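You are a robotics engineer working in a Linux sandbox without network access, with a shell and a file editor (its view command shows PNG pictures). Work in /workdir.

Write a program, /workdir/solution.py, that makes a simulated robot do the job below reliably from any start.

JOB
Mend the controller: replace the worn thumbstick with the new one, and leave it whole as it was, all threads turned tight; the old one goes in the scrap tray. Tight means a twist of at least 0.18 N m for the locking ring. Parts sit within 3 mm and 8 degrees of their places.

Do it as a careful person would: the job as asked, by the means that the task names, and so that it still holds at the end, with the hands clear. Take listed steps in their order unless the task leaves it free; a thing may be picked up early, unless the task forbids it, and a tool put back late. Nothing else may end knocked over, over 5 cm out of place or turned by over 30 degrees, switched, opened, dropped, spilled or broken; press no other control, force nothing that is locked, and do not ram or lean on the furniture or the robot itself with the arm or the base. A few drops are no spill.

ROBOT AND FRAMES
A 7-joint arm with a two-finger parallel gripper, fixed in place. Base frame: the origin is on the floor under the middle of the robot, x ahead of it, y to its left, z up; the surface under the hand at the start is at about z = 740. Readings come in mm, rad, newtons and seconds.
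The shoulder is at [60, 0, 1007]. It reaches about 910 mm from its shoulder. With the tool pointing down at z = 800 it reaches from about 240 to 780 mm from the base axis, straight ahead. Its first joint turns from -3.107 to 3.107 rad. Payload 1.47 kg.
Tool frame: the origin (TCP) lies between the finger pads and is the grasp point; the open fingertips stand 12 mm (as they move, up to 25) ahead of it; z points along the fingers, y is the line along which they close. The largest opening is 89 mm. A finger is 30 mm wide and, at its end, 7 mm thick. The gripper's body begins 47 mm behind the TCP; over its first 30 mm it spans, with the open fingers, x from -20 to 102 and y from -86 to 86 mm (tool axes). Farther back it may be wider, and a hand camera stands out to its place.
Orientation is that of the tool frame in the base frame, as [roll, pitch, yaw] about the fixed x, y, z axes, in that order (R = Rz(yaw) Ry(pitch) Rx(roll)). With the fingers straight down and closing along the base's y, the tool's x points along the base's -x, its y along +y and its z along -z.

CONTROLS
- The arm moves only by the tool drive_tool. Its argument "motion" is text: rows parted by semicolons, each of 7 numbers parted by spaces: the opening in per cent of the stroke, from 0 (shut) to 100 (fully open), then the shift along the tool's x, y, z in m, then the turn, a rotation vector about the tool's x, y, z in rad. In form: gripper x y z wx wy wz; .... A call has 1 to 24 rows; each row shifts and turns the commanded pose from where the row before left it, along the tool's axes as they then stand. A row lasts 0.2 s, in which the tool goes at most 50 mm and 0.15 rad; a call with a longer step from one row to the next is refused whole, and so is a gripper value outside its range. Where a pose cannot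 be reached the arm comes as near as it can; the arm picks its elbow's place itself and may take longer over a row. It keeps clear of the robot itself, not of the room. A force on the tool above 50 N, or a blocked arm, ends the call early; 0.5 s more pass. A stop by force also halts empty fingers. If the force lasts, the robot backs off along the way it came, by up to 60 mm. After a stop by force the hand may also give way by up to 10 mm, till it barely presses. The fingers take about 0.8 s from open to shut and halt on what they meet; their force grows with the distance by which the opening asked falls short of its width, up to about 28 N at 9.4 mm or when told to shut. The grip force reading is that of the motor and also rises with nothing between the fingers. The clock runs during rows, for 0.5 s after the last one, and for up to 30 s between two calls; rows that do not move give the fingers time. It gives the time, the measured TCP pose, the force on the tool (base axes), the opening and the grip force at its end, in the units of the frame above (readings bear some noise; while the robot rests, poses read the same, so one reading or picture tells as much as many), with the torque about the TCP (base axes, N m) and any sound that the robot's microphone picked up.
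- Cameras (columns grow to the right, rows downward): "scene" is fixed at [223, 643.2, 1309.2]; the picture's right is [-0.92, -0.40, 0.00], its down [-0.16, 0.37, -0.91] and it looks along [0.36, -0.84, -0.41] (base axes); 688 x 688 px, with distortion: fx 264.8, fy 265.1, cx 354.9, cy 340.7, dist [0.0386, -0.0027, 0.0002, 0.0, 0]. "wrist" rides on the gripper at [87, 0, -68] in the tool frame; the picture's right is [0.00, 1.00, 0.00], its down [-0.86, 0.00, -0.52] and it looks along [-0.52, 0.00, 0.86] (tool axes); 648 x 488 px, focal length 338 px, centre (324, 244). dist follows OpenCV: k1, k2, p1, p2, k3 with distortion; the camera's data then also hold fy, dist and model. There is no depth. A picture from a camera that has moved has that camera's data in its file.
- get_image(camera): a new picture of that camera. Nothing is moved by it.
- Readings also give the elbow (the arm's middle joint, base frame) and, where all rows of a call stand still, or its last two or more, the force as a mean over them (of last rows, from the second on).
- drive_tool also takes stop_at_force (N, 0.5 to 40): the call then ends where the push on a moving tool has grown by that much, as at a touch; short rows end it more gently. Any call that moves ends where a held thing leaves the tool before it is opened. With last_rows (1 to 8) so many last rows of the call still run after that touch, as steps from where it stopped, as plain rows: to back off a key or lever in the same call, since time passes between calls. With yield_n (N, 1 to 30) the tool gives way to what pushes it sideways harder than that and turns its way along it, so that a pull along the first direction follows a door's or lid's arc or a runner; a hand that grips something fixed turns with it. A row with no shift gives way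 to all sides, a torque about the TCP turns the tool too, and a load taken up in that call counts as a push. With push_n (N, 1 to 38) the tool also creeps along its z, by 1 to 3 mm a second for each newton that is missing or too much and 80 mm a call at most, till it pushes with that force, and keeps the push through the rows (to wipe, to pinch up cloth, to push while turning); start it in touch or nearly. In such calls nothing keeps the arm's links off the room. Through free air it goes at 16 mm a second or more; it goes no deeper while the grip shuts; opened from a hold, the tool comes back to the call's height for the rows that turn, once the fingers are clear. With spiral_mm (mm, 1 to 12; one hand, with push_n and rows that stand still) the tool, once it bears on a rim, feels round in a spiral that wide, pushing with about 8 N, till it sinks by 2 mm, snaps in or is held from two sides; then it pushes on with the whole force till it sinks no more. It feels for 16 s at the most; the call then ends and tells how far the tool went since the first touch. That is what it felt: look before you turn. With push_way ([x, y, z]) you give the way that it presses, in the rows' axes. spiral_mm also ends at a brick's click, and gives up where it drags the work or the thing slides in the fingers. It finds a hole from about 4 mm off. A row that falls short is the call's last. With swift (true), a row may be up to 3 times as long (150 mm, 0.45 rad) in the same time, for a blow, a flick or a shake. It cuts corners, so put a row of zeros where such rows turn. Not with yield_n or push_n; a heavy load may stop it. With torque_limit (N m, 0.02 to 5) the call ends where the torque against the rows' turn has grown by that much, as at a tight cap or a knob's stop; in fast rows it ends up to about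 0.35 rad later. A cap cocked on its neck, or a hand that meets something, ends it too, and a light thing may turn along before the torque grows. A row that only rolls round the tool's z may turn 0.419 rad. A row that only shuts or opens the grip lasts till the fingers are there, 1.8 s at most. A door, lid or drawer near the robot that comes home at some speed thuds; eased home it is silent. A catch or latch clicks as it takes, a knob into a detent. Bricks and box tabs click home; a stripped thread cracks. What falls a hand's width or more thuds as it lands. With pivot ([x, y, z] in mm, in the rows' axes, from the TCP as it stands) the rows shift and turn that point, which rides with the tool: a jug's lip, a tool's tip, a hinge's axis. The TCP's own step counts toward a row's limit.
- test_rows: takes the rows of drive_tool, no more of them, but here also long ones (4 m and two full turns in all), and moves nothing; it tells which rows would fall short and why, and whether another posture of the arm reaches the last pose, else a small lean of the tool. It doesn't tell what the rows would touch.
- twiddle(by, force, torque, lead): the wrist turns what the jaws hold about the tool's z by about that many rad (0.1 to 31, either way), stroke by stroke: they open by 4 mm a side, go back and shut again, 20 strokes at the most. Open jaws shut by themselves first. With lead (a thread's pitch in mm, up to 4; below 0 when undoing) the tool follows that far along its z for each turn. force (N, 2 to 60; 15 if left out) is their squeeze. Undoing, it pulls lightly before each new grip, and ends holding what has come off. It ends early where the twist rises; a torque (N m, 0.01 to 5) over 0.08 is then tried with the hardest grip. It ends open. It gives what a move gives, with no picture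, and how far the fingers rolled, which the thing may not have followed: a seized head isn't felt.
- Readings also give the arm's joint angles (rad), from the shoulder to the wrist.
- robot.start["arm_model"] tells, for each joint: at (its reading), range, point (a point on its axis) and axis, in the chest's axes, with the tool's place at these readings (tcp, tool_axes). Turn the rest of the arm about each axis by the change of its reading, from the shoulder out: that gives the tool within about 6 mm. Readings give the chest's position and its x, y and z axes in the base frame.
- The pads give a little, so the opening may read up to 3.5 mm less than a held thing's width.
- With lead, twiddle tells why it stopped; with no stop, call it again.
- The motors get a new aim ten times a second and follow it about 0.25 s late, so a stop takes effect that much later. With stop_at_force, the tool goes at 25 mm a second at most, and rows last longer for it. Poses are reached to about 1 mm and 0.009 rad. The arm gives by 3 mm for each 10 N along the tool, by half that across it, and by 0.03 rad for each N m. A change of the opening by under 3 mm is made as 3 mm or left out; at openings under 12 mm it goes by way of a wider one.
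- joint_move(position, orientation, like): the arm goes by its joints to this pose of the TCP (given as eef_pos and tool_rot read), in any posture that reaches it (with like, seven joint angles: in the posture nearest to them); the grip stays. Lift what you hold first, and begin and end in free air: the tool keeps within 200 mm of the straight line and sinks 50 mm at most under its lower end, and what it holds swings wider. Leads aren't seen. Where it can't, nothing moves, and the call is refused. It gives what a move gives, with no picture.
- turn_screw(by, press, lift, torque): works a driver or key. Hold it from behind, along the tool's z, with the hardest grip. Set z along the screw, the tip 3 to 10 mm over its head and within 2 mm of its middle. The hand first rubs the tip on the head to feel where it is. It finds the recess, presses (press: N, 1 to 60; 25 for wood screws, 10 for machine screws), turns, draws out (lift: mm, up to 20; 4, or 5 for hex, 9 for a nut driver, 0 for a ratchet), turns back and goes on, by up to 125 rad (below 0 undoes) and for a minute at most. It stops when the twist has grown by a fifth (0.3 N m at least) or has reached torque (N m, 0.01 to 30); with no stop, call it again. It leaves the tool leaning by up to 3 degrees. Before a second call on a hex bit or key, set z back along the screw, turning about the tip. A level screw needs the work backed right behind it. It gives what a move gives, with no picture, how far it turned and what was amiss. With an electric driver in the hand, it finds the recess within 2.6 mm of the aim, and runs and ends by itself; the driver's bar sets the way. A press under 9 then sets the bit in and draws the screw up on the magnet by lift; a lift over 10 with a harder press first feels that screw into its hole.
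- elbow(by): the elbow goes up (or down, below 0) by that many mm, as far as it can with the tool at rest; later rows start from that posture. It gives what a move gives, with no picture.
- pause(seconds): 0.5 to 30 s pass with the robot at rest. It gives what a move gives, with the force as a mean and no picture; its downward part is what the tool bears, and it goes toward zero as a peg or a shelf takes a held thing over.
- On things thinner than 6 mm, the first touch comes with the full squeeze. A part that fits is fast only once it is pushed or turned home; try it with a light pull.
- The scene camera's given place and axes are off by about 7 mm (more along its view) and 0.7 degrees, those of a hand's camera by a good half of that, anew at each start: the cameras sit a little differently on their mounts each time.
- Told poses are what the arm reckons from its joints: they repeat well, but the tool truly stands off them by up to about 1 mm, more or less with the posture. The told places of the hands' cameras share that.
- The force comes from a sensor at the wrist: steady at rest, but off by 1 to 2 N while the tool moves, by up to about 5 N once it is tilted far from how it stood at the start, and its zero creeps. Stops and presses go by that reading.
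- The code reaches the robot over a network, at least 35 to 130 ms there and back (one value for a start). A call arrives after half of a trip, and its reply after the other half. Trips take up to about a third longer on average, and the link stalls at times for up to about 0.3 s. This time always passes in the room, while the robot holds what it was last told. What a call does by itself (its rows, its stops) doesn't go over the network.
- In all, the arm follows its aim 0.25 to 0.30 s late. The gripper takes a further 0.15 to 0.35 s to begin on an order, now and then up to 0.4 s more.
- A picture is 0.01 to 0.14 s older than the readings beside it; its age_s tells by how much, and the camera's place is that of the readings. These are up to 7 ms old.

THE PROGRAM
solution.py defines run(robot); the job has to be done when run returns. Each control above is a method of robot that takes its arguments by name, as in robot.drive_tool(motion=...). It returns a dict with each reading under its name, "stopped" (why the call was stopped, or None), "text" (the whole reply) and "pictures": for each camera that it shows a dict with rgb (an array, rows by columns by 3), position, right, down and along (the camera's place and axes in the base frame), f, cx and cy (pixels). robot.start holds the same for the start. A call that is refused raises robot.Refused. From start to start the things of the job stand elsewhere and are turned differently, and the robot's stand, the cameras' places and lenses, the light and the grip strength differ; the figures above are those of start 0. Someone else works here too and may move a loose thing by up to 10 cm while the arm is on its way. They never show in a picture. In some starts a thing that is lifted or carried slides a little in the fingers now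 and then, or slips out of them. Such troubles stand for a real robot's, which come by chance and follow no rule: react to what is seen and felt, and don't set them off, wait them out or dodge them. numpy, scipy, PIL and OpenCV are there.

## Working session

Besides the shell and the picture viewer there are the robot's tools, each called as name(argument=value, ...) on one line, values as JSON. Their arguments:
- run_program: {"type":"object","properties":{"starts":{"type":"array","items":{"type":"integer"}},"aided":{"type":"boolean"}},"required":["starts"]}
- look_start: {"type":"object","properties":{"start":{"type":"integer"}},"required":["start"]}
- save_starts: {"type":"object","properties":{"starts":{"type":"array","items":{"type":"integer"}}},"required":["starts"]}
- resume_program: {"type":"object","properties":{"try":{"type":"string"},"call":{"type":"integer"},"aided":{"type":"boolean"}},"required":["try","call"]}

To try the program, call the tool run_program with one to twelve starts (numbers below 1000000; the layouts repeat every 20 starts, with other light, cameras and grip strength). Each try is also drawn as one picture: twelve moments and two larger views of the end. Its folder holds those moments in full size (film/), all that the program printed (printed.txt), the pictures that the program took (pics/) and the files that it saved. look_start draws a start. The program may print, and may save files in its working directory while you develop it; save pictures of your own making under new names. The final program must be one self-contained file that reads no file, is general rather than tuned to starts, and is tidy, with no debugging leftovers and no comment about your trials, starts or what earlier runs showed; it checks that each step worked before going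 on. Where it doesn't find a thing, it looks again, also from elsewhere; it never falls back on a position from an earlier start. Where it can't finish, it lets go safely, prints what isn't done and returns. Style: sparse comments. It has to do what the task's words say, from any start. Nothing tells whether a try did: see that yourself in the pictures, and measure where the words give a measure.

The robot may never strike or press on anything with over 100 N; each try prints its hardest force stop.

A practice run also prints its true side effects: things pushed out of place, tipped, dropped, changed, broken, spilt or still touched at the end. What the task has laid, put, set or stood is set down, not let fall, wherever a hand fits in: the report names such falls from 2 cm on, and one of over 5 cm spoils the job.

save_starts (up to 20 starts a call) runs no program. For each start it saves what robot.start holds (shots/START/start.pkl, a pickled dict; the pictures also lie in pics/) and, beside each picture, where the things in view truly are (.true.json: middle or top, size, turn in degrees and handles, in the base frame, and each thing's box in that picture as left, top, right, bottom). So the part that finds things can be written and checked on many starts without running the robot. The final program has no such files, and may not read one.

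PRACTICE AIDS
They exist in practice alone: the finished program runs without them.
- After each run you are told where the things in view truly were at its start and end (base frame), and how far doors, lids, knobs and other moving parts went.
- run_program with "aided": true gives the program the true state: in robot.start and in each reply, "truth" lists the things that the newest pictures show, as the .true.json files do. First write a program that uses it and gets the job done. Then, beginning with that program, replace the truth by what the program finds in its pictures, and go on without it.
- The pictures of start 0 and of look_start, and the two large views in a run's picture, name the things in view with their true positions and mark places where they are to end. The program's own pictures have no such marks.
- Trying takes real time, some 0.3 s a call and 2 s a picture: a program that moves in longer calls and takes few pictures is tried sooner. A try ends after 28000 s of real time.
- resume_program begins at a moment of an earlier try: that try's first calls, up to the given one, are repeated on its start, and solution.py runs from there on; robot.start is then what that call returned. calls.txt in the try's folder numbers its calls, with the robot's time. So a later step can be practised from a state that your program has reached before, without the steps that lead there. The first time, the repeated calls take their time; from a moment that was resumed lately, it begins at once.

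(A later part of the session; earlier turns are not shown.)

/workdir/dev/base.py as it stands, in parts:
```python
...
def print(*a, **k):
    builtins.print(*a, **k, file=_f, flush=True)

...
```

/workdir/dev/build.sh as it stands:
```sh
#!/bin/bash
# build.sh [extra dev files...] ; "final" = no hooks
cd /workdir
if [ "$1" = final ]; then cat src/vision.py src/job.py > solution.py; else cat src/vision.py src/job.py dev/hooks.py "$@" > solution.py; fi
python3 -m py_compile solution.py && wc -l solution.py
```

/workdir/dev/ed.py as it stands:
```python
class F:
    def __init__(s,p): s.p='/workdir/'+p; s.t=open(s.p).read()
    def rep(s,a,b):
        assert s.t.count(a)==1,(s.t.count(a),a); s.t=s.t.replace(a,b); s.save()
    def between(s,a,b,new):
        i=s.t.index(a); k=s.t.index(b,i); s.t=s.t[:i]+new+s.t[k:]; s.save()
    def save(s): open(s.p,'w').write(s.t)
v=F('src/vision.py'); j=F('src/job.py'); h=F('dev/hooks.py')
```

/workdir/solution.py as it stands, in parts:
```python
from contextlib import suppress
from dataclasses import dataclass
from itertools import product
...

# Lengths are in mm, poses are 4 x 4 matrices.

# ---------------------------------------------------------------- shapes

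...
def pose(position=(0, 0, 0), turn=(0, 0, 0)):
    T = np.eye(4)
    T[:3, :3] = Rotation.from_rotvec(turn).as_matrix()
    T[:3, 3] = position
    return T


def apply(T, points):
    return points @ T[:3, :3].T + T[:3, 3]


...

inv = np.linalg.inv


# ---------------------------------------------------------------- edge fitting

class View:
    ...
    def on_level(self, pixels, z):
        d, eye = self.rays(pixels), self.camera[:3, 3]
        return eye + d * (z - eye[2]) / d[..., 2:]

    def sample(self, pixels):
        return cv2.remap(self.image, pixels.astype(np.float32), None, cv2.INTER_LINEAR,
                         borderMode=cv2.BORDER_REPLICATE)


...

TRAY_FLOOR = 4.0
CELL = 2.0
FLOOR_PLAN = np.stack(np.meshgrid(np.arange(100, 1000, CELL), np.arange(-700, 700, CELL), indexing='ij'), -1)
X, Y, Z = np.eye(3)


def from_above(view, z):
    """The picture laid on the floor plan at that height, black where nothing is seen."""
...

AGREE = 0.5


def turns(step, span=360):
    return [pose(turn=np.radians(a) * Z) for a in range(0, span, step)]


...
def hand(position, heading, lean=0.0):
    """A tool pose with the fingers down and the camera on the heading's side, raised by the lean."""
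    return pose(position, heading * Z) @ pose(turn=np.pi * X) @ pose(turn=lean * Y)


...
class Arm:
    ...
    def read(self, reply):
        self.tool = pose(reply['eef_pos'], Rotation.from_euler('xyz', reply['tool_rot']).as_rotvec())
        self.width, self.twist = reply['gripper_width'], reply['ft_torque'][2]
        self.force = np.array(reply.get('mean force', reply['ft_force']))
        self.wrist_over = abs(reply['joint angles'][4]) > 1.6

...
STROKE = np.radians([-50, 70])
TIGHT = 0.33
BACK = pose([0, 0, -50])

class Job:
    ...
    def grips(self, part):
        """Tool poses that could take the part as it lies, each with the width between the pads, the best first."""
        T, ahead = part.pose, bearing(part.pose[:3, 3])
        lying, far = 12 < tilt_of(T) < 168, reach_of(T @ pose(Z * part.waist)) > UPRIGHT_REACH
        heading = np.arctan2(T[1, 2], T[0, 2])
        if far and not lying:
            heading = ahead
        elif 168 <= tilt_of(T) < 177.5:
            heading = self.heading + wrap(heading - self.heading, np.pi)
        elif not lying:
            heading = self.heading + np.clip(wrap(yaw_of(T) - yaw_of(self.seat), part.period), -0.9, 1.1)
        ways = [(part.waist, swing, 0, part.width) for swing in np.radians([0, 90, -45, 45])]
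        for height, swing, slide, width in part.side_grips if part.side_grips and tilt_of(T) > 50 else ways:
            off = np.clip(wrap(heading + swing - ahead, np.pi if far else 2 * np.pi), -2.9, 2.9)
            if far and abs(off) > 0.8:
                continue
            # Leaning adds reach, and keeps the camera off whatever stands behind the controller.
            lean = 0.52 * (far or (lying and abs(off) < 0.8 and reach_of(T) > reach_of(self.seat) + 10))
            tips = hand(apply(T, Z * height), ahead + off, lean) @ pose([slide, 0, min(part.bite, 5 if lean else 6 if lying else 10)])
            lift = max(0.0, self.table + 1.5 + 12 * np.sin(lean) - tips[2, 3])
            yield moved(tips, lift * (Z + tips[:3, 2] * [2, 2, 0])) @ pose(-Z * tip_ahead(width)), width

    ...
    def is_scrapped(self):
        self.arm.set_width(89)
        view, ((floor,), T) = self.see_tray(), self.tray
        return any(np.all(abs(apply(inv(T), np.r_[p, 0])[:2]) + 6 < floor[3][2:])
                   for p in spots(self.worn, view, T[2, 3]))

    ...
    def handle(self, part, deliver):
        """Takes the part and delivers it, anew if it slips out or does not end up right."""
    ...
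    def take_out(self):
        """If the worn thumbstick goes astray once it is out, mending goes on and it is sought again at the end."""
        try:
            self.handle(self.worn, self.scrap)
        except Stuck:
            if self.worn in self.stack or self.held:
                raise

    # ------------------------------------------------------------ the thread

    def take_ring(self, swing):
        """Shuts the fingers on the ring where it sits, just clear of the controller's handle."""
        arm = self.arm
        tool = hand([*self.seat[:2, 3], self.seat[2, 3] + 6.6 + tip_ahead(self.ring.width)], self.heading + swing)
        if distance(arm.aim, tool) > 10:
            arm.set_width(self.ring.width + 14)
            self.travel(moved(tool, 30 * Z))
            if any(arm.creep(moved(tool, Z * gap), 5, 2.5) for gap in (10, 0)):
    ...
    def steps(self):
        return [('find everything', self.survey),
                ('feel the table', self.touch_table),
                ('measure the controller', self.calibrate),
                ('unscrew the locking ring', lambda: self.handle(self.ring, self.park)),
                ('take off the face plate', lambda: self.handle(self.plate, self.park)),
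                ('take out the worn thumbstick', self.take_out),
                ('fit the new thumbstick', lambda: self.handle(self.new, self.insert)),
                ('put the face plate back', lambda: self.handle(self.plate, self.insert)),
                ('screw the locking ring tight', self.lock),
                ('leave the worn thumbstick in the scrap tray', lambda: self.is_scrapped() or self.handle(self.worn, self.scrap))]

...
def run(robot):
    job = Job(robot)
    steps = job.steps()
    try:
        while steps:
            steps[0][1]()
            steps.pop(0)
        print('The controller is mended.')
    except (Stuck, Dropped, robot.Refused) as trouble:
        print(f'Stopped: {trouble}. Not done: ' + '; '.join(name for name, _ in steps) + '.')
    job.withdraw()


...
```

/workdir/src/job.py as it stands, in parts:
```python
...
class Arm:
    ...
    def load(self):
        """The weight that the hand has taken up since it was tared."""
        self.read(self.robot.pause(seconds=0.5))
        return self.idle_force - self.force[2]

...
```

```bash
cd /workdir && sed -n 305,335p runs/041_start202/log.txt | cut -c1-190; grep -h "calibrate" runs/041_*/log.txt | cut -c1-200; for d in runs/041_*; do echo $d; sed -n '/^INSERT locking ring/,/= feel_in/p' $d/log.txt | grep -E 'see_in_hand|see_controller' | cut -c1-150 | tail -2; done
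```

```text
  see locking ring True [0.94] ('[616.   69.7 738.9] y-77.9 t0.7', 'ERR [-1.1 -0.2 -0.9] yaw 0.0 tilt 0.7/0')
   #224 t353 [615.8, 69.2, 795.0] [3.135, 0.002, 1.567] e [-0.1 -0.5 -0.3] F [-0.1, 0.0, -0.5] T [-0.01, -0.02, -0.01] w 73.0 q [ 0.1  0.5 -0.   1.9  0.   0.8 -1.4] 
   #225 t355 [616.3, 70.1, 773.2] [-3.14, 0.0, 1.567] e [ 0.3  0.3 -0.1] F [0.0, 0.0, -0.3] T [0.0, 0.0, 0.0] w 73.0 q [ 0.1  0.6 -0.   1.9  0.   0.7 -1.4] stop_at_force=4 
   #226 t357 [615.5, 70.1, 763.6] [-3.14, 0.0, 1.569] e [-0.4  0.3  0.3] F [-0.2, -0.1, 0.0] T [0.01, -0.03, -0.01] w 73.0 q [ 0.1  0.6 -0.   1.9  0.   0.7 -1.4] stop_at_force=4 
  reach_down  [] 0.6
   #227 pic 37
  see locking ring True [0.9] ('[615.6  71.1 739.2] y-72.9 t1.1', 'ERR [-1.4  1.2 -0.6] yaw 0.0 tilt 1.1/0')
   #228 t359 [615.5, 70.0, 763.6] [-3.14, 0.0, 1.569] e [-0.4  0.2  0.3] F [0.04, 0.03, -0.15] T [0.03, 0.03, -0.01] w 55.7 q [ 0.1  0.6 -0.   1.9  0.   0.7 -1.4] 
  hold locking ring  [] (array([ 1.5,  0. , -0.4]), 'ERR [-0.5  1.5 -0.3] yaw 0.0 tilt 1.1/0')
INSERT locking ring
   #229 t360 [615.6, 69.8, 851.8] [-3.138, 0.002, 1.569] e [-0.3 -0.   0.3] F [0.0, 0.0, -0.8] T [0.0, 0.01, -0.01] w 55.7 q [ 0.1  0.4 -0.   1.8  0.   0.9 -1.4] 
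   #230 t362 [724.7, 164.8, 854.0] [3.142, 0.002, 1.567] e [0.1 0.9 0.5] F [0.4, 0.2, -0.2] T [-0.05, 0.04, -0.02] w 55.7 q [ 0.2  0.9  0.   1.  -0.   1.2 -1.3] 
   #231 pic 38
  see_in_hand True [0.77] (array([ 2. , -1. ,  0.1]), array([ 0.8, -0.4]), 'ERR [-1.3  1.8 -0.4] yaw 0.0 tilt 1.0/0')
  see_controller True [0.63] ('[723.7 199.  769.5] y-1.1 t0.0', [687.0, 199.0, 763.0], -90.0)
   #232 t363 [723.8, 196.5, 851.0] [-3.135, -0.014, 1.567] e [-1.  -0.2 -0.5] F [0.0, 0.6, -0.2] T [-0.08, -0.01, -0.01] w 55.7 q [ 0.3  0.9  0.   1.  -0.   1.2 -1.3] 
   #233 t364 [724.0, 197.2, 820.2] [-3.135, -0.017, 1.569] e [-0.8  0.4  0.1] F [0.3, 0.1, -0.3] T [-0.01, 0.03, -0.01] w 55.7 q [ 0.3  1.   0.   1.  -0.   1.2 -1.3] 
   #234 pic 39
  see_in_hand True [0.97] (array([ 1.7, -0.5, -0.2]), array([ 0.6, -0.4]), 'ERR [-1.7  1.2 -0.9] yaw 0.0 tilt 0.4/1')
FEEL_IN
   #235 t366 [724.4, 197.4, 814.1] [-3.133, -0.009, 1.569] e [0.  0.3 0.3] F [-0.1, 0.3, -0.5] T [-0.05, -0.03, -0.01] w 55.7 q [ 0.3  1.   0.   1.  -0.   1.2 -1.3] stop_at_force=3.0 
   #236 t368 [724.6, 197.5, 807.7] [-3.133, -0.009, 1.569] e [ 0.2  0.3 -0.1] F [0.0, 0.2, 0.0] T [-0.03, 0.0, -0.01] w 55.7 q [ 0.3  1.   0.   1.  -0.   1.2 -1.3] stop_at_force=3.0 
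   #237 t370 [724.8, 197.1, 805.0] [-3.133, -0.009, 1.569] e [ 0.5 -0.   9.2] F [0.1, -0.2, 0.3] T [0.0, 0.03, -0.01] w 55.7 q [ 0.3  1.   0.   1.  -0.   1.2 -1.3] stop_at_force=3.0 STOP sto
   #238 t371 [723.6, 196.8, 808.2] [-3.133, -0.009, 1.569] e [-0.  -0.4 -0.3] F [0.3, -0.1, 0.0] T [0.0, 0.04, -0.01] w 55.7 q [ 0.3  1.   0.   1.  -0.   1.2 -1.3] stop_at_force=3.0 
   #239 t372 [723.0, 197.0, 806.4] [-3.137, -0.012, 1.562] e [-0.6 -0.1 -0.1] F [0.0, -0.4, -0.3] T [0.05, 0.01, -0.01] w 55.7 q [ 0.3  1.   0.   1.  -0.   1.1 -1.3] stop_at_force=3.0 
   #240 t374 [723.6, 197.1, 805.0] [-3.137, -0.012, 1.564] e [ 0.1 -0.   9.2] F [0.1, 0.1, 0.1] T [-0.02, 0.02, 0.0] w 55.7 q [ 0.3  1.   0.   1.  -0.   1.1 -1.3] stop_at_force=3.0 STOP stop
   #241 t375 [723.8, 198.3, 808.4] [-3.137, -0.012, 1.564] e [-0.5 -0.1 -0.1] F [0.2, 0.0, -0.5] T [-0.01, 0.03, -0.01] w 55.7 q [ 0.3  1.   0.   1.  -0.   1.1 -1.3] stop_at_force=3.0 
   #242 t376 [724.0, 198.6, 806.5] [-3.138, -0.012, 1.572] e [-0.3  0.2  0. ] F [0.2, 0.2, -0.4] T [-0.03, 0.02, -0.01] w 55.7 q [ 0.3  1.   0.   1.  -0.   1.1 -1.3] stop_at_force=3.0 
   #243 t379 [724.7, 198.6, 798.3] [-3.136, -0.003, 1.573] e [0.4 0.2 2.5] F [-0.2, 0.4, 0.0] T [-0.03, -0.02, -0.01] w 55.7 q [ 0.3  1.   0.   1.  -0.   1.1 -1.3] stop_at_force=3.0 STOP sto
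 = feel_in True
   #244 t380 [724.7, 198.6, 798.2] [-3.136, -0.003, 1.573] e [ 0.   0.  -0.1] F [-0.01, 0.12, -0.31] T [0.0, 0.06, -0.01] w 70.1 q [ 0.3  1.   0.   1.  -0.   1.1 -1.3] 
  calibrate  [0.99, 0.92, 0.92, 0.95, 0.94] ('[624.5 150.4 769.4] y0.0 t0.0', array([ 3.7 ,  5.1 , -9.18]), 'ERR [-0.5  0.4 -0.6] yaw 0.0 tilt 0.0/0')
  calibrate  [0.99, 0.97, 0.94, 0.94] ('[675.3 199.6 770.1] y-0.0 t0.0', array([-3.02,  1.12,  4.64]), 'ERR [ 0.3 -0.4  0.1] yaw -0.0 tilt 0.0/0')
  calibrate  [0.98, 0.96, 0.97, 0.96] ('[724.2 200.3 769.5] y0.1 t0.0', array([-4.18, -2.61,  0.21]), 'ERR [-0.8  0.3 -0.5] yaw 0.1 tilt 0.0/0')
  calibrate  [1.0, 0.93, 0.94, 0.95] ('[624.8 199.5 769.6] y0.7 t0.0', array([-0.57, -3.05, -2.85]), 'ERR [-0.2 -0.5 -0.4] yaw 0.7 tilt 0.0/0')
  calibrate  [0.99, 0.96, 0.98, 0.98] ('[674.7 151.5 770.1] y0.5 t0.0', array([ 0.31,  2.32, -2.77]), 'ERR [-0.3  1.5  0.1] yaw 0.5 tilt 0.0/0')
  calibrate  [0.99, 0.94, 0.91, 0.96] ('[675.1 149.6 769.8] y0.2 t0.0', array([ -1.03,  -1.56, -12.17]), 'ERR [ 0.1 -0.4 -0.2] yaw 0.2 tilt 0.0/0')
  calibrate  [0.97, 0.94, 0.93, 0.95] ('[624.6 200.8 770.8] y1.1 t0.0', array([ 2.88, -0.37,  3.14]), 'ERR [-0.4  0.8  0.8] yaw 1.1 tilt 0.0/0')
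  calibrate  [0.99, 0.96, 0.98, 0.96] ('[724.5 150.  770.2] y1.0 t0.0', array([-3.84, -5.34, -4.64]), 'ERR [-0.5  0.   0.2] yaw 1.0 tilt 0.0/0')
  calibrate  [0.99, 0.93, 0.96, 0.96] ('[625.7 199.5 770.1] y-0.1 t0.0', array([ 1.64,  1.81, -3.  ]), 'ERR [ 0.7 -0.5  0.1] yaw -0.1 tilt 0.0/0')
  calibrate  [1.0, 0.95, 0.97, 0.97] ('[625.8 100.  770.8] y0.0 t0.0', array([-1.67,  4.35,  0.88]), 'ERR [0.8 0.  0.8] yaw 0.0 tilt 0.0/0')
  calibrate  [0.98, 0.95, 0.97, 0.95] ('[624.7 100.1 769.9] y0.4 t0.0', array([ 3.03, -1.51,  3.06]), 'ERR [-0.3  0.1 -0.1] yaw 0.4 tilt 0.0/0')
  calibrate  [0.99, 0.94, 0.99, 0.97] ('[725.1 199.4 770.1] y-0.1 t0.0', array([ 1.76,  0.61, -5.84]), 'ERR [ 0.1 -0.6  0.1] yaw -0.1 tilt 0.0/0')
runs/041_start200
  see_controller True [0.77] ('[624.4 152.1 769.4] y0.5 t0.0', [586.0, 150.0, 763.0], -88.0)
  see_in_hand True [0.97] (array([ 0.2, -0.4, -0.3]), array([-0.6,  0.2]), 'ERR [-0.1  0.1 -0.4] yaw 0.0 tilt 0.3/0')
runs/041_start201
  see_controller True [0.75] ('[675.9 200.1 770.1] y1.7 t0.0', [637.0, 199.0, 763.0], -89.0)
  see_in_hand True [0.96] (array([-0.2,  0.2,  0.2]), array([-0.4,  0.1]), 'ERR [ 0.9 -0.9  0.1] yaw 0.0 tilt 0.1/0')
runs/041_start202
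  see_controller True [0.63] ('[723.7 199.  769.5] y-1.1 t0.0', [687.0, 199.0, 763.0], -90.0)
  see_in_hand True [0.97] (array([ 1.7, -0.5, -0.2]), array([ 0.6, -0.4]), 'ERR [-1.7  1.2 -0.9] yaw 0.0 tilt 0.4/1')
runs/041_start203
  see_controller True [0.8] ('[624.9 199.2 769.6] y1.0 t0.0', [587.0, 199.0, 763.0], -90.0)
  see_in_hand True [0.96] (array([-0.2, -0.1, -0.6]), array([0.3, 0.1]), 'ERR [-0.1 -0.4 -0.7] yaw 0.0 tilt 0.3/0')
runs/041_start204
  see_controller True [0.75] ('[675.2 151.8 770.1] y1.9 t0.0', [637.0, 150.0, 763.0], -89.0)
  see_in_hand True [0.98] (array([-0.6, -0.4, -0.1]), array([-0.8, -0.2]), 'ERR [-0.2  0.6 -0.1] yaw 0.0 tilt 0.5/0')
runs/041_start205
  see_controller True [0.78] ('[674.8 151.1 769.8] y1.4 t0.0', [637.0, 150.0, 763.0], -88.0)
  see_in_hand True [0.95] (array([0.1, 0.3, 1. ]), array([-0.6,  0.5]), 'ERR [ 0.  -1.  -0.2] yaw 0.0 tilt 0.4/0')
runs/041_start206
  see_controller True [0.77] ('[622.8 200.6 770.8] y0.8 t0.0', [586.0, 199.0, 763.0], -89.0)
  see_in_hand True [0.99] (array([ 0.8, -0.2, -0.2]), array([0.1, 0.3]), 'ERR [-0.2  0.4  0.9] yaw 0.0 tilt 0.4/0')
runs/041_start207
  see_controller True [0.71] ('[723.  148.  770.2] y1.0 t0.0', [687.0, 149.0, 763.0], -90.0)
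  see_in_hand True [1.0] (array([ 1.8, -0.7,  0.4]), array([ 0.6, -0.2]), 'ERR [-0.5 -0.3 -0.9] yaw 0.0 tilt 0.3/0')
runs/041_start208
  see_controller True [0.82] ('[627.  199.4 770.1] y0.8 t0.0', [588.0, 199.0, 763.0], -89.0)
  see_in_hand True [0.98] (array([ 0.8,  0.2, -0.1]), array([-0.3, -0. ]), 'ERR [ 0.9 -0.9 -0.3] yaw 0.0 tilt 0.3/0')
runs/041_start209
  see_controller True [0.83] ('[627.1 100.6 770.8] y1.2 t0.0', [588.0, 100.0, 763.0], -89.0)
  see_in_hand True [0.94] (array([-0.4,  0.2,  0.2]), array([-0.7, -0.3]), 'ERR [ 1.3 -0.1  1.3] yaw 0.0 tilt 0.3/1')
runs/041_start210
  see_controller True [0.71] ('[624.1  99.8 769.9] y1.4 t0.0', [586.0, 100.0, 763.0], -89.0)
  see_in_hand True [0.97] (array([ 0.2, -0.1,  0.3]), array([-0.3, -0.1]), 'ERR [ 0.3 -0.5 -0.7] yaw 0.0 tilt 0.5/0')
runs/041_start211
  see_controller True [0.83] ('[726.5 197.4 770.1] y-0.5 t0.0', [688.0, 199.0, 763.0], -90.0)
  see_in_hand True [0.96] (array([ 0.1, -0.3,  0.6]), array([ 0.1, -0.4]), 'ERR [-0.6 -1.1  0.3] yaw 0.0 tilt 0.4/0')
```

```bash
cd /workdir && ls runs/041_start204 && python3 - <<'E'
import json,glob,numpy as np
n=0
for d in sorted(glob.glob('runs/*')):
    try: M=json.load(open(d+'/meta.json'))
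    except Exception: continue
    if len(M)<20: continue
    first={};big={}
    for m in M:
        for t in m.get('truth') or []:
            if 'centre' in t and t['name'] not in ('locking ring','face plate','new thumbstick','worn thumbstick'):
                c=np.array(t['centre']); f=first.setdefault(t['name'],c)
                if np.linalg.norm(c-f)>6: big[t['name']]=(c-f).tolist()
    n+=bool(first)
    if big: print(d,big)
print(n, first.keys())
E
grep -l "^HUNT" runs/0{18,19,20,21,22}*/log.txt runs/041*/log.txt
```

```text
calls.txt
film
film.png
log.txt
meta.json
pics
printed.txt
solution.py
runs/022_start11 {'controller body': [-106.0, -141.0, -8.0]}
runs/022_start3 {'spares tray': [-7.0, 0.0, 0.0]}
runs/022_start4 {'scrap tray': [-7.0, -4.0, 0.0]}
runs/022_start7 {'scrap tray': [7.0, -1.0, 0.0], 'controller body': [-110.0, -134.0, -8.0]}
runs/022_start9 {'leaflet': [37.0, -6.0, 0.0]}
runs/026_start5 {'leaflet': [26.0, -11.0, 0.0]}
runs/027_start17 {'controller body': [-111.0, 107.0, -8.0]}
runs/034_start19 {'spares tray': [5.0, -4.0, 0.0]}
96 dict_keys(['spares tray', 'controller body', 'scrap tray', 'leaflet', 'grip cover box', 'wrist strap box'])
runs/020_start17/log.txt
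runs/020_start19/log.txt
runs/022_start0/log.txt
runs/022_start11/log.txt
runs/022_start3/log.txt
runs/022_start9/log.txt
runs/041_start201/log.txt
runs/041_start204/log.txt
```

```bash
cd /workdir && for d in 022_start11 022_start7 027_start17; do echo == $d; grep -vE '^   #' runs/$d/log.txt | cut -c1-150 | head -22; done
```

```text
== 022_start11
  survey  [0.58, 1.0, 0.64, 0.98, 0.39, 0.36, 0.98, 0.43] ('[728.  193.3 768.5] y0.3 t0.4', '[674.7 358.4 735.5] y61.8 t1.3', array([726., -26.]), np.
  touch_table  [] 740.3
  calibrate  [0.99, 0.94, 0.98, 0.96] ('[725.8 200.4 770.3] y0.2 t0.0', array([ 1.74, -2.6 , -0.74]), 'ERR [0.8 0.4 0.3] yaw 0.2 tilt 0.0/0')
UNSCREW
  hold locking ring  [] (array([-0.1, -0. , -0.2]), 'ERR [ 0.   0.1 -0.5] yaw 0.0 tilt 0.0/0')
PLAN {('worn thumbstick', 'off'): 314.8778088722195, ('locking ring', 'on'): 295.0576465275847}
PARK locking ring
  see_in_hand True [0.99] (array([-0.1,  0.2, -0.2]), array([-0.1,  0. ]), 'ERR [ 1.3 -0.3  0.3] yaw 0.0 tilt 0.5/0')
  see locking ring True [0.95] ('[621.2  61.9 740.5] y-70.0 t0.3', 'ERR [ 1.2 -0.1  0.7] yaw 0.0 tilt 0.3/0')
 = park True
PICK face plate
  see_controller True [0.83] ('[726.6 201.2 770.3] y1.8 t0.0', [688.0, 200.0, 763.0], -88.0)
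  see face plate True [0.83] ('[726.6 201.2 775.3] y1.8 t0.0', 'ERR [0.6 0.2 0.3] yaw -0.2 tilt 0.0/0')
  see_controller True [0.81] ('[726.6 201.  770.3] y2.1 t0.0', [688.0, 200.0, 763.0], -88.0)
  see face plate True [0.81] ('[726.6 201.  775.3] y2.1 t0.0', 'ERR [0.6 0.  0.3] yaw 0.1 tilt 0.0/0')
  hold face plate  [] (array([0.1, 0. , 0.3]), 'ERR [0.7 0.  0.3] yaw 0.1 tilt 0.0/0')
PARK face plate
  see_in_hand True [0.92] (array([-0.4,  0.5, -0.1]), array([-1.1, -0.5]), 'ERR [ 0.4 -0.3  0.1] yaw -1.0 tilt 1.0/0')
  see face plate True [0.97] ('[524.6 194.5 740.3] y3.7 t0.2', 'ERR [0.6 0.5 0.3] yaw 0.7 tilt 0.2/0')
 = park True
PICK worn thumbstick
  see_controller True [0.64] ('[726.3 201.3 770.3] y1.4 t0.0', [688.0, 200.0, 763.0], -88.0)
== 022_start7
  survey  [0.7, 0.75, 0.98, 0.7, 0.74, 0.7, 0.98, 0.39] ('[728.2 145.9 764.3] y-0.2 t0.5', '[658.9 376.5 734.7] y61.6 t2.0', array([721., -60.]), np.f
  touch_table  [] 740.3
  calibrate  [0.99, 0.94, 0.97, 0.97] ('[724.7 150.  770.3] y0.7 t0.0', array([-1.63, -0.4 , -6.89]), 'ERR [-0.3  0.   0.3] yaw 0.7 tilt 0.0/0')
UNSCREW
  hold locking ring  [] (array([ 0.6,  0. , -0.2]), 'ERR [-0.3 -0.  -0.5] yaw 0.0 tilt 0.0/0')
PLAN {('worn thumbstick', 'off'): 325.0176579901785, ('locking ring', 'on'): 279.89752927466293}
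PARK locking ring
  see_in_hand True [0.99] (array([-0.1,  0.1, -0.8]), array([-0.1,  0.7]), 'ERR [0.4 0.3 0.5] yaw 0.0 tilt 0.6/0')
  see locking ring True [0.93] ('[609.5  18.4 740.1] y-69.3 t0.6', 'ERR [-0.4  0.4  0.3] yaw 0.0 tilt 0.6/0')
 = park True
PICK face plate
  see_controller True [0.83] ('[724.6 149.6 770.3] y1.4 t0.0', [687.0, 149.0, 763.0], -89.0)
  see face plate True [0.83] ('[724.6 149.6 775.3] y1.4 t0.0', 'ERR [-0.4 -0.4  0.3] yaw 0.4 tilt 0.0/0')
  see_controller True [0.9] ('[724.8 149.5 770.3] y1.5 t0.0', [687.0, 149.0, 763.0], -89.0)
  see face plate True [0.9] ('[724.8 149.5 775.3] y1.5 t0.0', 'ERR [-0.2 -0.5  0.3] yaw 0.5 tilt 0.0/0')
  hold face plate  [] (array([-0.6, -0. ,  0.6]), 'ERR [ 0.2 -0.5  0.3] yaw 0.5 tilt 0.0/0')
PARK face plate
  see_in_hand True [0.94] (array([-0.6, -0.7,  0.6]), array([-1.1, -0.6]), 'ERR [ 0.4 -0.3  0.7] yaw -0.6 tilt 1.3/0')
  see face plate True [0.97] ('[580.8 276.5 740.1] y3.1 t0.1', 'ERR [-0.2  0.5  0.1] yaw 1.1 tilt 0.1/0')
 = park True
PICK worn thumbstick
  see_controller True [0.71] ('[724.4 149.8 770.3] y0.1 t0.0', [687.0, 149.0, 763.0], -89.0)
== 027_start17
  survey  [0.47, 0.47, 0.37, 0.46, 0.99, 0.48, 0.54, 0.47] ('[625.9 192.  764.1] y0.2 t0.7', '[634.1 421.1 736.9] y36.6 t0.9', array([622., -19.]), np
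  touch_table  [] 740.3
  calibrate  [0.98, 0.95, 0.94, 0.95] ('[625.6 200.1 770.3] y0.7 t0.0', array([ 1.34, -4.55, -7.71]), 'ERR [0.6 0.1 0.3] yaw 0.7 tilt 0.0/0')
UNSCREW
  hold locking ring  [] (array([-0.2,  0. , -0.4]), 'ERR [ 0.9  0.  -0.5] yaw 0.0 tilt 0.0/0')
PARK locking ring
PROVOKED [525.7  77.8 851.9]
!! park locking ring Dropped 
HUNT locking ring
   confirm 0.91 [535.1  87.5 743.1] y-6.2 t0.4 ERR [ 0.  -0.5  3.3] yaw 0.0 tilt 0.4/0
   confirm 0.92 [535.1  87.5 743.2] y-26.8 t0.4 ERR [ 0.  -0.5  3.4] yaw 0.0 tilt 0.4/0
  hunt locking ring  [0.99, 0.78, 0.37] ('[535.1  87.5 743.2] y-26.8 t0.4', 'ERR [ 0.  -0.5  3.4] yaw 0.0 tilt 0.4/0')
PICK locking ring
  see locking ring True [0.93] ('[535.1  88.2 741.7] y-31.8 t0.8', 'ERR [0.2 0.3 1.9] yaw 0.0 tilt 0.8/0')
  reach_down True [] 0.4
  see locking ring True [0.93] ('[536.1  88.  740.7] y-35.5 t1.0', 'ERR [1.2 0.1 0.9] yaw 0.0 tilt 1.0/0')
  hold locking ring  [] (array([-0.1, -0. ,  0.9]), 'ERR [ 0.6 -0.3  0.5] yaw 0.0 tilt 1.0/0')
PARK locking ring
  see_in_hand True [0.99] (array([-0. , -0.4,  1. ]), array([0.5, 0.5]), 'ERR [ 0.6 -0.1 -0.2] yaw 0.0 tilt 0.8/1')
  see locking ring True [0.91] ('[514.5  63.2 740.1] y-35.8 t0.5', 'ERR [ 1.6 -0.8  0.3] yaw 0.0 tilt 0.5/0')
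 = park True
PICK face plate
```

```bash
cd /workdir && grep -vE '^   #' runs/027_start17/log.txt | cut -c1-150 | sed -n '/^INSERT locking ring/,$p' | head -50; cat runs/027_start17/printed.txt | tail -3; ls runs | grep start17
```

```text
Stopped: could not take the face plate. Not done: put the face plate back; screw the locking ring tight; leave the worn thumbstick in the scrap tray.
020_start17
027_start17
033_start17
```

```bash
cd /workdir && grep -vE '^   #' runs/027_start17/log.txt | cut -c1-170 | sed -n '/^INSERT face plate/,$p' | head -40
```

```text
INSERT face plate
PROVOKED [589.7 210.8 853.3]
!! insert face plate Dropped 
HUNT face plate
   confirm 0.49 [604.  367.2 770.5] y-100.7 t155.0 ERR [-1.9 -1.2  9.4] yaw -41.7 tilt 155.0/161
   confirm 0.37 [605.5 370.8 745.4] y-80.2 t8.2 ERR [-2.7 -1.2  1.3] yaw -21.2 tilt 8.2/161
   confirm 0.48 [628.4 202.3 775.8] y-128.9 t160.4 ERR [  24.4 -169.8   14.4] yaw 20.1 tilt 160.4/161
   confirm 0.31 [604.6 371.2 764.1] y-111.9 t7.5 ERR [-2.4 -2.  20. ] yaw 37.1 tilt 7.5/161
   confirm 0.47 [621.2 206.3 786.5] y121.3 t140.0 ERR [  16.9 -170.8   26.6] yaw 0.3 tilt 140.0/161
   confirm 0.45 [627.4 201.6 779.3] y97.3 t148.1 ERR [  20.6 -175.1   18.6] yaw -23.7 tilt 148.1/161
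   confirm 0.50 [603.9 367.2 764.2] y-112.9 t154.2 ERR [-1.3 -1.3  3.1] yaw 36.1 tilt 154.2/161
   confirm 0.42 [604.8 370.7 747.6] y-77.9 t13.4 ERR [-0.2 -2.   3.4] yaw -18.9 tilt 13.4/161
   confirm 0.45 [626.4 206.7 780.2] y-123.7 t163.6 ERR [  21.2 -163.5   18.6] yaw 25.3 tilt 163.6/161
   confirm 0.58 [629.4 198.6 772.4] y-175.4 t152.0 ERR [  26.1 -175.4   11.4] yaw -26.4 tilt 152.0/161
   confirm 0.45 [621.7 207.1 786.9] y121.4 t140.8 ERR [  17.4 -169.9   26.9] yaw 0.4 tilt 140.8/161
   confirm 0.48 [627.3 206.1 788.4] y93.9 t148.2 ERR [  17.8 -169.9   27.7] yaw -27.1 tilt 148.2/161
   confirm 0.45 [556.3 210.1 742.9] y-37.2 t97.7 ERR [ -50.6 -153.   -11.3] yaw 21.8 tilt 97.7/161
   confirm 0.36 [609.  368.  744.8] y177.3 t22.4 ERR [-1.5 -3.8  0.1] yaw -33.7 tilt 22.4/161
   confirm 0.47 [545.2 215.8 770.1] y-80.4 t100.6 ERR [ -61.9 -147.4   15.4] yaw -21.4 tilt 100.6/161
   confirm 0.36 [734.7 224.1 787. ] y18.4 t158.0 ERR [ 124.4 -148.4   25.6] yaw -12.6 tilt 158.0/161
   confirm 0.42 [600.8 366.  764.1] y-128.7 t147.7 ERR [-2.6 -2.9  3.5] yaw 20.3 tilt 147.7/161
   confirm 0.39 [600.8 366.1 764. ] y-160.5 t147.1 ERR [-2.5 -2.7  3.5] yaw -11.5 tilt 147.1/161
   confirm 0.41 [599.9 365.5 765.4] y-148.1 t146.4 ERR [-3.  -3.7  4.9] yaw 0.9 tilt 146.4/161
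   confirm 0.33 [628.7 202.  775.9] y-125.3 t165.4 ERR [  24.  -169.8   14.2] yaw 23.7 tilt 165.4/161
   confirm 0.32 [628.8 202.  775.7] y-110.4 t164.8 ERR [  24.1 -169.8   14.1] yaw 38.6 tilt 164.8/161
   confirm 0.34 [734.7 224.2 787. ] y22.6 t158.2 ERR [ 124.4 -148.4   25.6] yaw -8.4 tilt 158.2/161
   confirm 0.31 [622.2 202.9 780.6] y-34.8 t172.5 ERR [  14.2 -169.8   18.7] yaw 24.2 tilt 172.5/161
   confirm 0.49 [621.2 204.5 787.5] y148.4 t157.8 ERR [  17.2 -169.1   26.2] yaw 27.4 tilt 157.8/161
   confirm 0.52 [629.7 198.6 770.9] y-172.0 t151.4 ERR [  26.9 -174.7   10. ] yaw -23.0 tilt 151.4/161
   confirm 0.38 [624.  202.6 781.5] y109.0 t151.4 ERR [  15.4 -173.4   20.6] yaw -12.0 tilt 151.4/161
   confirm 0.53 [550.1 213.3 758.2] y-87.9 t100.5 ERR [ -56.8 -149.9    3.6] yaw -28.9 tilt 100.5/161
   confirm 0.55 [546.5 214.7 765.6] y-75.3 t100.4 ERR [ -60.5 -148.4   10.9] yaw -16.3 tilt 100.4/161
   confirm 0.38 [732.2 224.5 788.9] y-2.2 t156.4 ERR [ 121.7 -147.9   27.7] yaw -33.2 tilt 156.4/161
   confirm 0.53 [626.3 202.9 778.1] y-125.6 t154.0 ERR [  23.2 -168.4   17. ] yaw 23.4 tilt 154.0/161
   confirm 0.43 [732.1 225.3 789.3] y14.0 t156.3 ERR [ 121.4 -146.9   28.1] yaw -17.0 tilt 156.3/161
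   confirm 0.46 [619.4 205.2 779.7] y-42.2 t156.9 ERR [  10.2 -164.    18.4] yaw 16.8 tilt 156.9/161
   confirm 0.42 [618.  204.  791.2] y159.5 t152.1 ERR [  14.5 -170.4   30.3] yaw 38.5 tilt 152.1/161
   confirm 0.35 [566.8 217.8 753.2] y149.3 t87.7 ERR [ -39.4 -145.3    0.6] yaw 28.3 tilt 87.7/161
   confirm 0.33 [566.8 217.9 753.3] y154.2 t87.8 ERR [ -39.4 -145.2    0.6] yaw 33.2 tilt 87.8/161
   confirm 0.51 [629.8 198.6 770.7] y142.6 t149.9 ERR [  26.9 -175.2    9.9] yaw 21.6 tilt 149.9/161
```

```bash
cd /workdir/dev && cat > e_tmp.py <<'E'
from ed import *
v.rep('''from contextlib import suppress
''','''"""Replaces the worn thumbstick of a controller.

The wrist camera finds the parts by fitting their shapes to the edges in its pictures, and the last
millimetres are felt. Lengths are in mm, and poses are 4 x 4 matrices.
"""
from contextlib import suppress
''')
v.rep('''# Lengths are in mm, poses are 4 x 4 matrices.

''','''X, Y, Z = np.eye(3)
inv = np.linalg.inv

''')
v.rep('''inv = np.linalg.inv


# ---------------------------------------------------------------- edge fitting
''','''# ---------------------------------------------------------------- edge fitting
''')
v.rep('''TRAY_FLOOR = 4.0
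CELL = 2.0
FLOOR_PLAN = np.stack(np.meshgrid(np.arange(100, 1000, CELL), np.arange(-700, 700, CELL), indexing='ij'), -1)
X, Y, Z = np.eye(3)
''','''AGREE = 0.5     # the share of a shape's edges that has to show
TRAY_FLOOR = 4.0
CELL = 2.0
FLOOR_PLAN = np.stack(np.meshgrid(np.arange(100, 1000, CELL), np.arange(-700, 700, CELL), indexing='ij'), -1)
''')
v.rep('''AGREE = 0.5


def turns(''','''def turns(''')
j.rep('''            tips = hand(apply(T, Z * height), ahead + off, lean) @ pose([slide, 0, min(part.bite, 5 if lean else 6 if lying else 10)])
''','''            bite = min(part.bite, 5 if lean else 6 if lying else 10)
            tips = hand(apply(T, Z * height), ahead + off, lean) @ pose([slide, 0, bite])
''')
j.rep('''lambda: self.is_scrapped() or self.handle(self.worn, self.scrap))]''','''self.clear_up)]''')
j.rep('''    # ------------------------------------------------------------ the thread
''','''    def clear_up(self):
        if not self.is_scrapped():
            self.handle(self.worn, self.scrap)

    # ------------------------------------------------------------ the thread
''')
j.rep("except (Stuck, Dropped, robot.Refused) as trouble:","except Exception as trouble:")
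j.rep('''TIGHT = 0.33
''','''TIGHT = 0.33    # N m
''')
E
python3 e_tmp.py && cd .. && dev/build.sh final && awk 'length > 120 {print FILENAME": "FNR": "length}' solution.py; python3 -m pyflakes solution.py 2>&1 | head; python3 -m pycodestyle --max-line-length=120 solution.py 2>&1 | head; python3 - <<'E'
import ast,re
s=open('/workdir/solution.py').read(); t=ast.parse(s)
names=[n.name for n in ast.walk(t) if isinstance(n,(ast.FunctionDef,ast.ClassDef))]+[x.id for n in t.body if isinstance(n,ast.Assign) for tt in n.targets for x in ast.walk(tt) if isinstance(x,ast.Name)]
print([n for n in names if len(re.findall(r'\b'+n+r'\b',s))<2])
E
grep -n "#" solution.py | grep -v -- '-----' 
```

```text
1209 solution.py
python3.13: No module named pyflakes
python3.13: No module named pycodestyle
['run', 'on_level']
26:# A shape is a list of prisms: (material, bottom, top, outline, hole or None).
27:# An outline is a circle (x, y, radius) or a rectangle (x, y, half x, half y).
326:AGREE = 0.5     # the share of a shape's edges that has to show
454:    rests: list                 # the ways in which it can lie on a level
455:    width: float = 0.0          # between the pads
456:    waist: float = 0.0          # height at which it is gripped
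457:    bite: float = 0.0           # how far the fingertips reach past the waist
458:    entry: float = 0.0          # height over its place from which it may touch
459:    place: tuple = (0, 0, 0)    # on the controller, from the middle of the circuit board
460:    period: float = 0.0         # of its symmetry; 0 if it is round
461:    side_grips: tuple = ()      # when it lies: height on its axis, swing, slide, width
496:ASIDE = 1.5     # from the bearing: a hand that leans far must point sideways, or the wrist meets the table
619:TIGHT = 0.33    # N m
845:            # Leaning adds reach, and keeps the camera off whatever stands behind the controller.
```

```bash
cd /workdir/dev && grep -l on_level *.py; cat > e_tmp.py <<'E'
from ed import *
v.between('''    def on_level(''','''    def sample(''','')
E
python3 e_tmp.py && cd .. && dev/build.sh final && cp solution.py dev/fallback_042.py && dev/build.sh
```

```text
fallback_023.py
vision_v023.py
vision_v027.py
1205 solution.py
1282 solution.py
```

run_program(starts=[312,313,314,315,316,317,318,319,320,321,322,323], aided=true)

```text
start 312: the program ran to its end; ended at 465 s after 264 calls; force stops 0; side effects: none; picture: runs/042_start312/film.png
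truly, at the start (base frame, mm): new thumbstick middle [733.0, 445.0, 759.0], turned -55.0 degrees; face plate middle [675.0, 200.0, 784.0], turned -90.0 degrees; locking ring middle [675.0, 200.0, 777.0], turned -90.0 degrees; worn thumbstick middle [680.0, 200.0, 785.0], turned -90.0 degrees; scrap tray top [675.0, -20.0, 744.0], turned -90.0 degrees; controller body middle [637.0, 200.0, 763.0], turned -90.0 degrees
truly, at the end (base frame, mm): new thumbstick middle [680.0, 199.0, 785.0], turned -92.0 degrees; face plate middle [675.0, 200.0, 784.0], turned -92.0 degrees; locking ring middle [675.0, 199.0, 777.0], turned -50.0 degrees; worn thumbstick middle [675.0, -21.0, 759.0], turned -90.0 degrees; scrap tray top [675.0, -20.0, 744.0], turned -90.0 degrees; scrap tray middle [675.0, -20.0, 752.0], turned -90.0 degrees; controller body middle [637.0, 201.0, 763.0], turned -92.0 degrees
The controller is mended.

start 313: the program ran to its end; ended at 417 s after 226 calls; force stops 0; side effects: none; picture: runs/042_start313/film.png
truly, at the start (base frame, mm): new thumbstick middle [669.0, 284.0, 759.0], turned -89.0 degrees; face plate middle [675.0, 150.0, 784.0], turned -90.0 degrees; locking ring middle [675.0, 150.0, 777.0], turned -90.0 degrees; worn thumbstick middle [680.0, 150.0, 785.0], turned -90.0 degrees; scrap tray top [675.0, -70.0, 744.0], turned -90.0 degrees; scrap tray middle [675.0, -70.0, 752.0], turned -90.0 degrees
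truly, at the end (base frame, mm): new thumbstick middle [680.0, 149.0, 785.0], turned -92.0 degrees; face plate middle [675.0, 150.0, 784.0], turned -92.0 degrees; locking ring middle [675.0, 149.0, 777.0], turned -50.0 degrees; worn thumbstick middle [675.0, -72.0, 759.0], turned -88.0 degrees; scrap tray top [675.0, -70.0, 744.0], turned -90.0 degrees; scrap tray middle [675.0, -70.0, 752.0], turned -90.0 degrees; controller body middle [637.0, 151.0, 763.0], turned -92.0 degrees
The controller is mended.

start 314: the program ran to its end; ended at 599 s after 448 calls; force stops 0; side effects: hc shell was pushed out of place; picture: runs/042_start314/film.png
truly, at the start (base frame, mm): new thumbstick middle [670.0, 332.0, 759.0], turned -78.0 degrees; face plate middle [675.0, 200.0, 784.0], turned -90.0 degrees; locking ring middle [675.0, 200.0, 777.0], turned -90.0 degrees; worn thumbstick middle [680.0, 200.0, 785.0], turned -90.0 degrees; scrap tray top [675.0, -20.0, 744.0], turned -90.0 degrees; scrap tray middle [675.0, -20.0, 752.0], turned -90.0 degrees; controller body middle [637.0, 200.0, 763.0], turned -90.0 degrees
truly, at the end (base frame, mm): new thumbstick middle [567.0, 64.0, 777.0], turned -92.0 degrees; face plate middle [562.0, 64.0, 776.0], turned -92.0 degrees; locking ring middle [562.0, 64.0, 773.0], turned -41.0 degrees; worn thumbstick middle [673.0, -23.0, 759.0], turned -89.0 degrees; scrap tray top [675.0, -20.0, 744.0], turned -90.0 degrees; controller body middle [524.0, 65.0, 755.0], turned -92.0 degrees; scrap tray middle [675.0, -20.0, 752.0], turned -90.0 degrees; spares tray middle [670.0, 332.0, 746.0], turned -84.0 degrees; leaflet middle [854.0, 250.0, 873.0], turned -94.0 degrees
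Stopped: could not put the locking ring in its place. Not done: screw the locking ring tight; leave the worn thumbstick in the scrap tray.

start 315: the program ran to its end; ended at 411 s after 226 calls; force stops 0; side effects: none; picture: runs/042_start315/film.png
truly, at the start (base frame, mm): new thumbstick middle [525.0, 412.0, 759.0], turned -80.0 degrees; face plate middle [625.0, 200.0, 784.0], turned -90.0 degrees; locking ring middle [625.0, 200.0, 777.0], turned -90.0 degrees; worn thumbstick middle [630.0, 200.0, 785.0], turned -90.0 degrees; scrap tray top [625.0, -20.0, 744.0], turned -90.0 degrees; spares tray middle [525.0, 412.0, 746.0], turned -86.0 degrees
truly, at the end (base frame, mm): new thumbstick middle [630.0, 199.0, 785.0], turned -92.0 degrees; face plate middle [625.0, 199.0, 784.0], turned -92.0 degrees; locking ring middle [625.0, 199.0, 777.0], turned -51.0 degrees; worn thumbstick middle [624.0, -22.0, 759.0], turned -89.0 degrees; scrap tray top [625.0, -20.0, 744.0], turned -90.0 degrees; scrap tray middle [625.0, -20.0, 752.0], turned -90.0 degrees; controller body middle [587.0, 201.0, 763.0], turned -92.0 degrees
The controller is mended.

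start 316: the program ran to its end; ended at 411 s after 231 calls; force stops 0; side effects: none; picture: runs/042_start316/film.png
truly, at the start (base frame, mm): new thumbstick middle [654.0, 386.0, 759.0], turned -74.0 degrees; face plate middle [625.0, 200.0, 784.0], turned -90.0 degrees; locking ring middle [625.0, 200.0, 777.0], turned -90.0 degrees; worn thumbstick middle [630.0, 200.0, 785.0], turned -90.0 degrees; scrap tray top [625.0, -20.0, 744.0], turned -90.0 degrees; scrap tray middle [625.0, -20.0, 752.0], turned -90.0 degrees
truly, at the end (base frame, mm): new thumbstick middle [629.0, 200.0, 785.0], turned -92.0 degrees; face plate middle [625.0, 200.0, 784.0], turned -91.0 degrees; locking ring middle [624.0, 200.0, 777.0], turned -46.0 degrees; worn thumbstick middle [624.0, -22.0, 759.0], turned -89.0 degrees; scrap tray top [625.0, -20.0, 744.0], turned -90.0 degrees; scrap tray middle [625.0, -20.0, 752.0], turned -90.0 degrees; controller body middle [586.0, 201.0, 763.0], turned -92.0 degrees
The controller is mended.

start 317: the program ran to its end; ended at 447 s after 248 calls; force stops 0; side effects: none; picture: runs/042_start317/film.png
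truly, at the start (base frame, mm): new thumbstick middle [632.0, 429.0, 759.0], turned -51.0 degrees; face plate middle [625.0, 200.0, 784.0], turned -90.0 degrees; locking ring middle [625.0, 200.0, 777.0], turned -90.0 degrees; worn thumbstick middle [630.0, 200.0, 785.0], turned -90.0 degrees; scrap tray top [625.0, -20.0, 744.0], turned -90.0 degrees; controller body middle [587.0, 200.0, 763.0], turned -90.0 degrees; scrap tray middle [625.0, -20.0, 752.0], turned -90.0 degrees; leaflet middle [796.0, 90.0, 873.0], turned -90.0 degrees
truly, at the end (base frame, mm): new thumbstick middle [631.0, 199.0, 785.0], turned -91.0 degrees; face plate middle [626.0, 199.0, 784.0], turned -92.0 degrees; locking ring middle [625.0, 199.0, 777.0], turned -49.0 degrees; worn thumbstick middle [625.0, -21.0, 759.0], turned -89.0 degrees; scrap tray top [625.0, -20.0, 744.0], turned -90.0 degrees; scrap tray middle [625.0, -20.0, 752.0], turned -90.0 degrees; controller body middle [588.0, 201.0, 763.0], turned -92.0 degrees; leaflet middle [796.0, 90.0, 873.0], turned -90.0 degrees
The controller is mended.

start 318: the program ran to its end; ended at 402 s after 222 calls; force stops 0; side effects: none; picture: runs/042_start318/film.png
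truly, at the start (base frame, mm): new thumbstick middle [653.0, 331.0, 759.0], turned -46.0 degrees; face plate middle [625.0, 200.0, 784.0], turned -90.0 degrees; locking ring middle [625.0, 200.0, 777.0], turned -90.0 degrees; worn thumbstick middle [630.0, 200.0, 785.0], turned -90.0 degrees; scrap tray top [625.0, -20.0, 744.0], turned -90.0 degrees; controller body middle [587.0, 200.0, 763.0], turned -90.0 degrees; scrap tray middle [625.0, -20.0, 752.0], turned -90.0 degrees; spares tray middle [653.0, 331.0, 746.0], turned -52.0 degrees; leaflet middle [846.0, 184.0, 873.0], turned -93.0 degrees
truly, at the end (base frame, mm): new thumbstick middle [630.0, 200.0, 785.0], turned -1.0 degrees; face plate middle [626.0, 200.0, 784.0], turned -91.0 degrees; locking ring middle [625.0, 200.0, 777.0], turned -50.0 degrees; worn thumbstick middle [626.0, -22.0, 759.0], turned -93.0 degrees; scrap tray top [625.0, -20.0, 744.0], turned -90.0 degrees; scrap tray middle [625.0, -20.0, 752.0], turned -90.0 degrees; controller body middle [587.0, 201.0, 763.0], turned -91.0 degrees; leaflet middle [846.0, 184.0, 873.0], turned -93.0 degrees
The controller is mended.

start 319: the program ran to its end; ended at 449 s after 260 calls; force stops 0; side effects: none; picture: runs/042_start319/film.png
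truly, at the start (base frame, mm): new thumbstick middle [676.0, 446.0, 759.0], turned -104.0 degrees; face plate middle [725.0, 200.0, 784.0], turned -90.0 degrees; locking ring middle [725.0, 200.0, 777.0], turned -90.0 degrees; worn thumbstick middle [730.0, 200.0, 785.0], turned -90.0 degrees; scrap tray top [725.0, -20.0, 744.0], turned -90.0 degrees; controller body middle [687.0, 200.0, 763.0], turned -90.0 degrees; scrap tray middle [725.0, -20.0, 752.0], turned -90.0 degrees
truly, at the end (base frame, mm): new thumbstick middle [729.0, 199.0, 785.0], turned -92.0 degrees; face plate middle [724.0, 199.0, 784.0], turned -92.0 degrees; locking ring middle [724.0, 199.0, 777.0], turned -50.0 degrees; worn thumbstick middle [725.0, -21.0, 759.0], turned -89.0 degrees; scrap tray top [725.0, -20.0, 744.0], turned -90.0 degrees; scrap tray middle [725.0, -20.0, 752.0], turned -90.0 degrees; controller body middle [686.0, 201.0, 763.0], turned -92.0 degrees
The controller is mended.

start 320: the program ran to its end; ended at 404 s after 230 calls; force stops 0; side effects: none; picture: runs/042_start320/film.png
truly, at the start (base frame, mm): new thumbstick middle [528.0, 260.0, 759.0], turned -98.0 degrees; face plate middle [625.0, 150.0, 784.0], turned -90.0 degrees; locking ring middle [625.0, 150.0, 777.0], turned -90.0 degrees; worn thumbstick middle [630.0, 150.0, 785.0], turned -90.0 degrees; scrap tray top [625.0, -70.0, 744.0], turned -90.0 degrees; spares tray middle [528.0, 260.0, 746.0], turned -104.0 degrees
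truly, at the end (base frame, mm): new thumbstick middle [629.0, 149.0, 785.0], turned -92.0 degrees; face plate middle [624.0, 149.0, 784.0], turned -92.0 degrees; locking ring middle [624.0, 149.0, 777.0], turned -44.0 degrees; worn thumbstick middle [624.0, -71.0, 759.0], turned -90.0 degrees; scrap tray top [625.0, -70.0, 744.0], turned -90.0 degrees; scrap tray middle [625.0, -70.0, 752.0], turned -90.0 degrees; controller body middle [586.0, 151.0, 763.0], turned -92.0 degrees; leaflet middle [859.0, 93.0, 873.0], turned -96.0 degrees; spares tray middle [528.0, 260.0, 746.0], turned -104.0 degrees
The controller is mended.

start 321: the program ran to its end; ended at 446 s after 262 calls; force stops 0; side effects: none; picture: runs/042_start321/film.png
truly, at the start (base frame, mm): new thumbstick middle [687.0, 368.0, 759.0], turned -49.0 degrees; face plate middle [675.0, 200.0, 784.0], turned -90.0 degrees; locking ring middle [675.0, 200.0, 777.0], turned -90.0 degrees; worn thumbstick middle [680.0, 200.0, 785.0], turned -90.0 degrees; scrap tray top [675.0, -20.0, 744.0], turned -90.0 degrees; controller body middle [637.0, 200.0, 763.0], turned -90.0 degrees
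truly, at the end (base frame, mm): new thumbstick middle [681.0, 200.0, 785.0], turned -92.0 degrees; face plate middle [675.0, 200.0, 784.0], turned -92.0 degrees; locking ring middle [675.0, 199.0, 777.0], turned -53.0 degrees; worn thumbstick middle [674.0, -23.0, 759.0], turned -89.0 degrees; scrap tray top [675.0, -20.0, 744.0], turned -90.0 degrees; scrap tray middle [675.0, -20.0, 752.0], turned -90.0 degrees; controller body middle [638.0, 201.0, 763.0], turned -92.0 degrees
The controller is mended.

start 322: the program ran to its end; ended at 432 s after 232 calls; force stops 0; side effects: none; picture: runs/042_start322/film.png
truly, at the start (base frame, mm): new thumbstick middle [614.0, 376.0, 759.0], turned -75.0 degrees; face plate middle [725.0, 200.0, 784.0], turned -90.0 degrees; locking ring middle [725.0, 200.0, 777.0], turned -90.0 degrees; worn thumbstick middle [730.0, 200.0, 785.0], turned -90.0 degrees; scrap tray top [725.0, -20.0, 744.0], turned -90.0 degrees
truly, at the end (base frame, mm): new thumbstick middle [729.0, 199.0, 785.0], turned -92.0 degrees; face plate middle [725.0, 199.0, 784.0], turned -92.0 degrees; locking ring middle [724.0, 199.0, 777.0], turned -45.0 degrees; worn thumbstick middle [725.0, -22.0, 759.0], turned -90.0 degrees; scrap tray top [725.0, -20.0, 744.0], turned -90.0 degrees; scrap tray middle [725.0, -20.0, 752.0], turned -90.0 degrees; controller body middle [686.0, 200.0, 763.0], turned -91.0 degrees
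The controller is mended.

start 323: the program ran to its end; ended at 407 s after 226 calls; force stops 0; side effects: none; picture: runs/042_start323/film.png
truly, at the start (base frame, mm): new thumbstick middle [561.0, 423.0, 759.0], turned -117.0 degrees; face plate middle [625.0, 200.0, 784.0], turned -90.0 degrees; locking ring middle [625.0, 200.0, 777.0], turned -90.0 degrees; worn thumbstick middle [630.0, 200.0, 785.0], turned -90.0 degrees; scrap tray top [625.0, -20.0, 744.0], turned -90.0 degrees; scrap tray middle [625.0, -20.0, 752.0], turned -90.0 degrees; controller body middle [587.0, 200.0, 763.0], turned -90.0 degrees
truly, at the end (base frame, mm): new thumbstick middle [629.0, 199.0, 785.0], turned -92.0 degrees; face plate middle [624.0, 199.0, 784.0], turned -91.0 degrees; locking ring middle [624.0, 199.0, 777.0], turned -49.0 degrees; worn thumbstick middle [625.0, -22.0, 759.0], turned -88.0 degrees; scrap tray top [625.0, -20.0, 744.0], turned -90.0 degrees; scrap tray middle [625.0, -20.0, 752.0], turned -90.0 degrees; controller body middle [586.0, 201.0, 763.0], turned -92.0 degrees; leaflet middle [815.0, 169.0, 873.0], turned -92.0 degrees
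The controller is mended.
```

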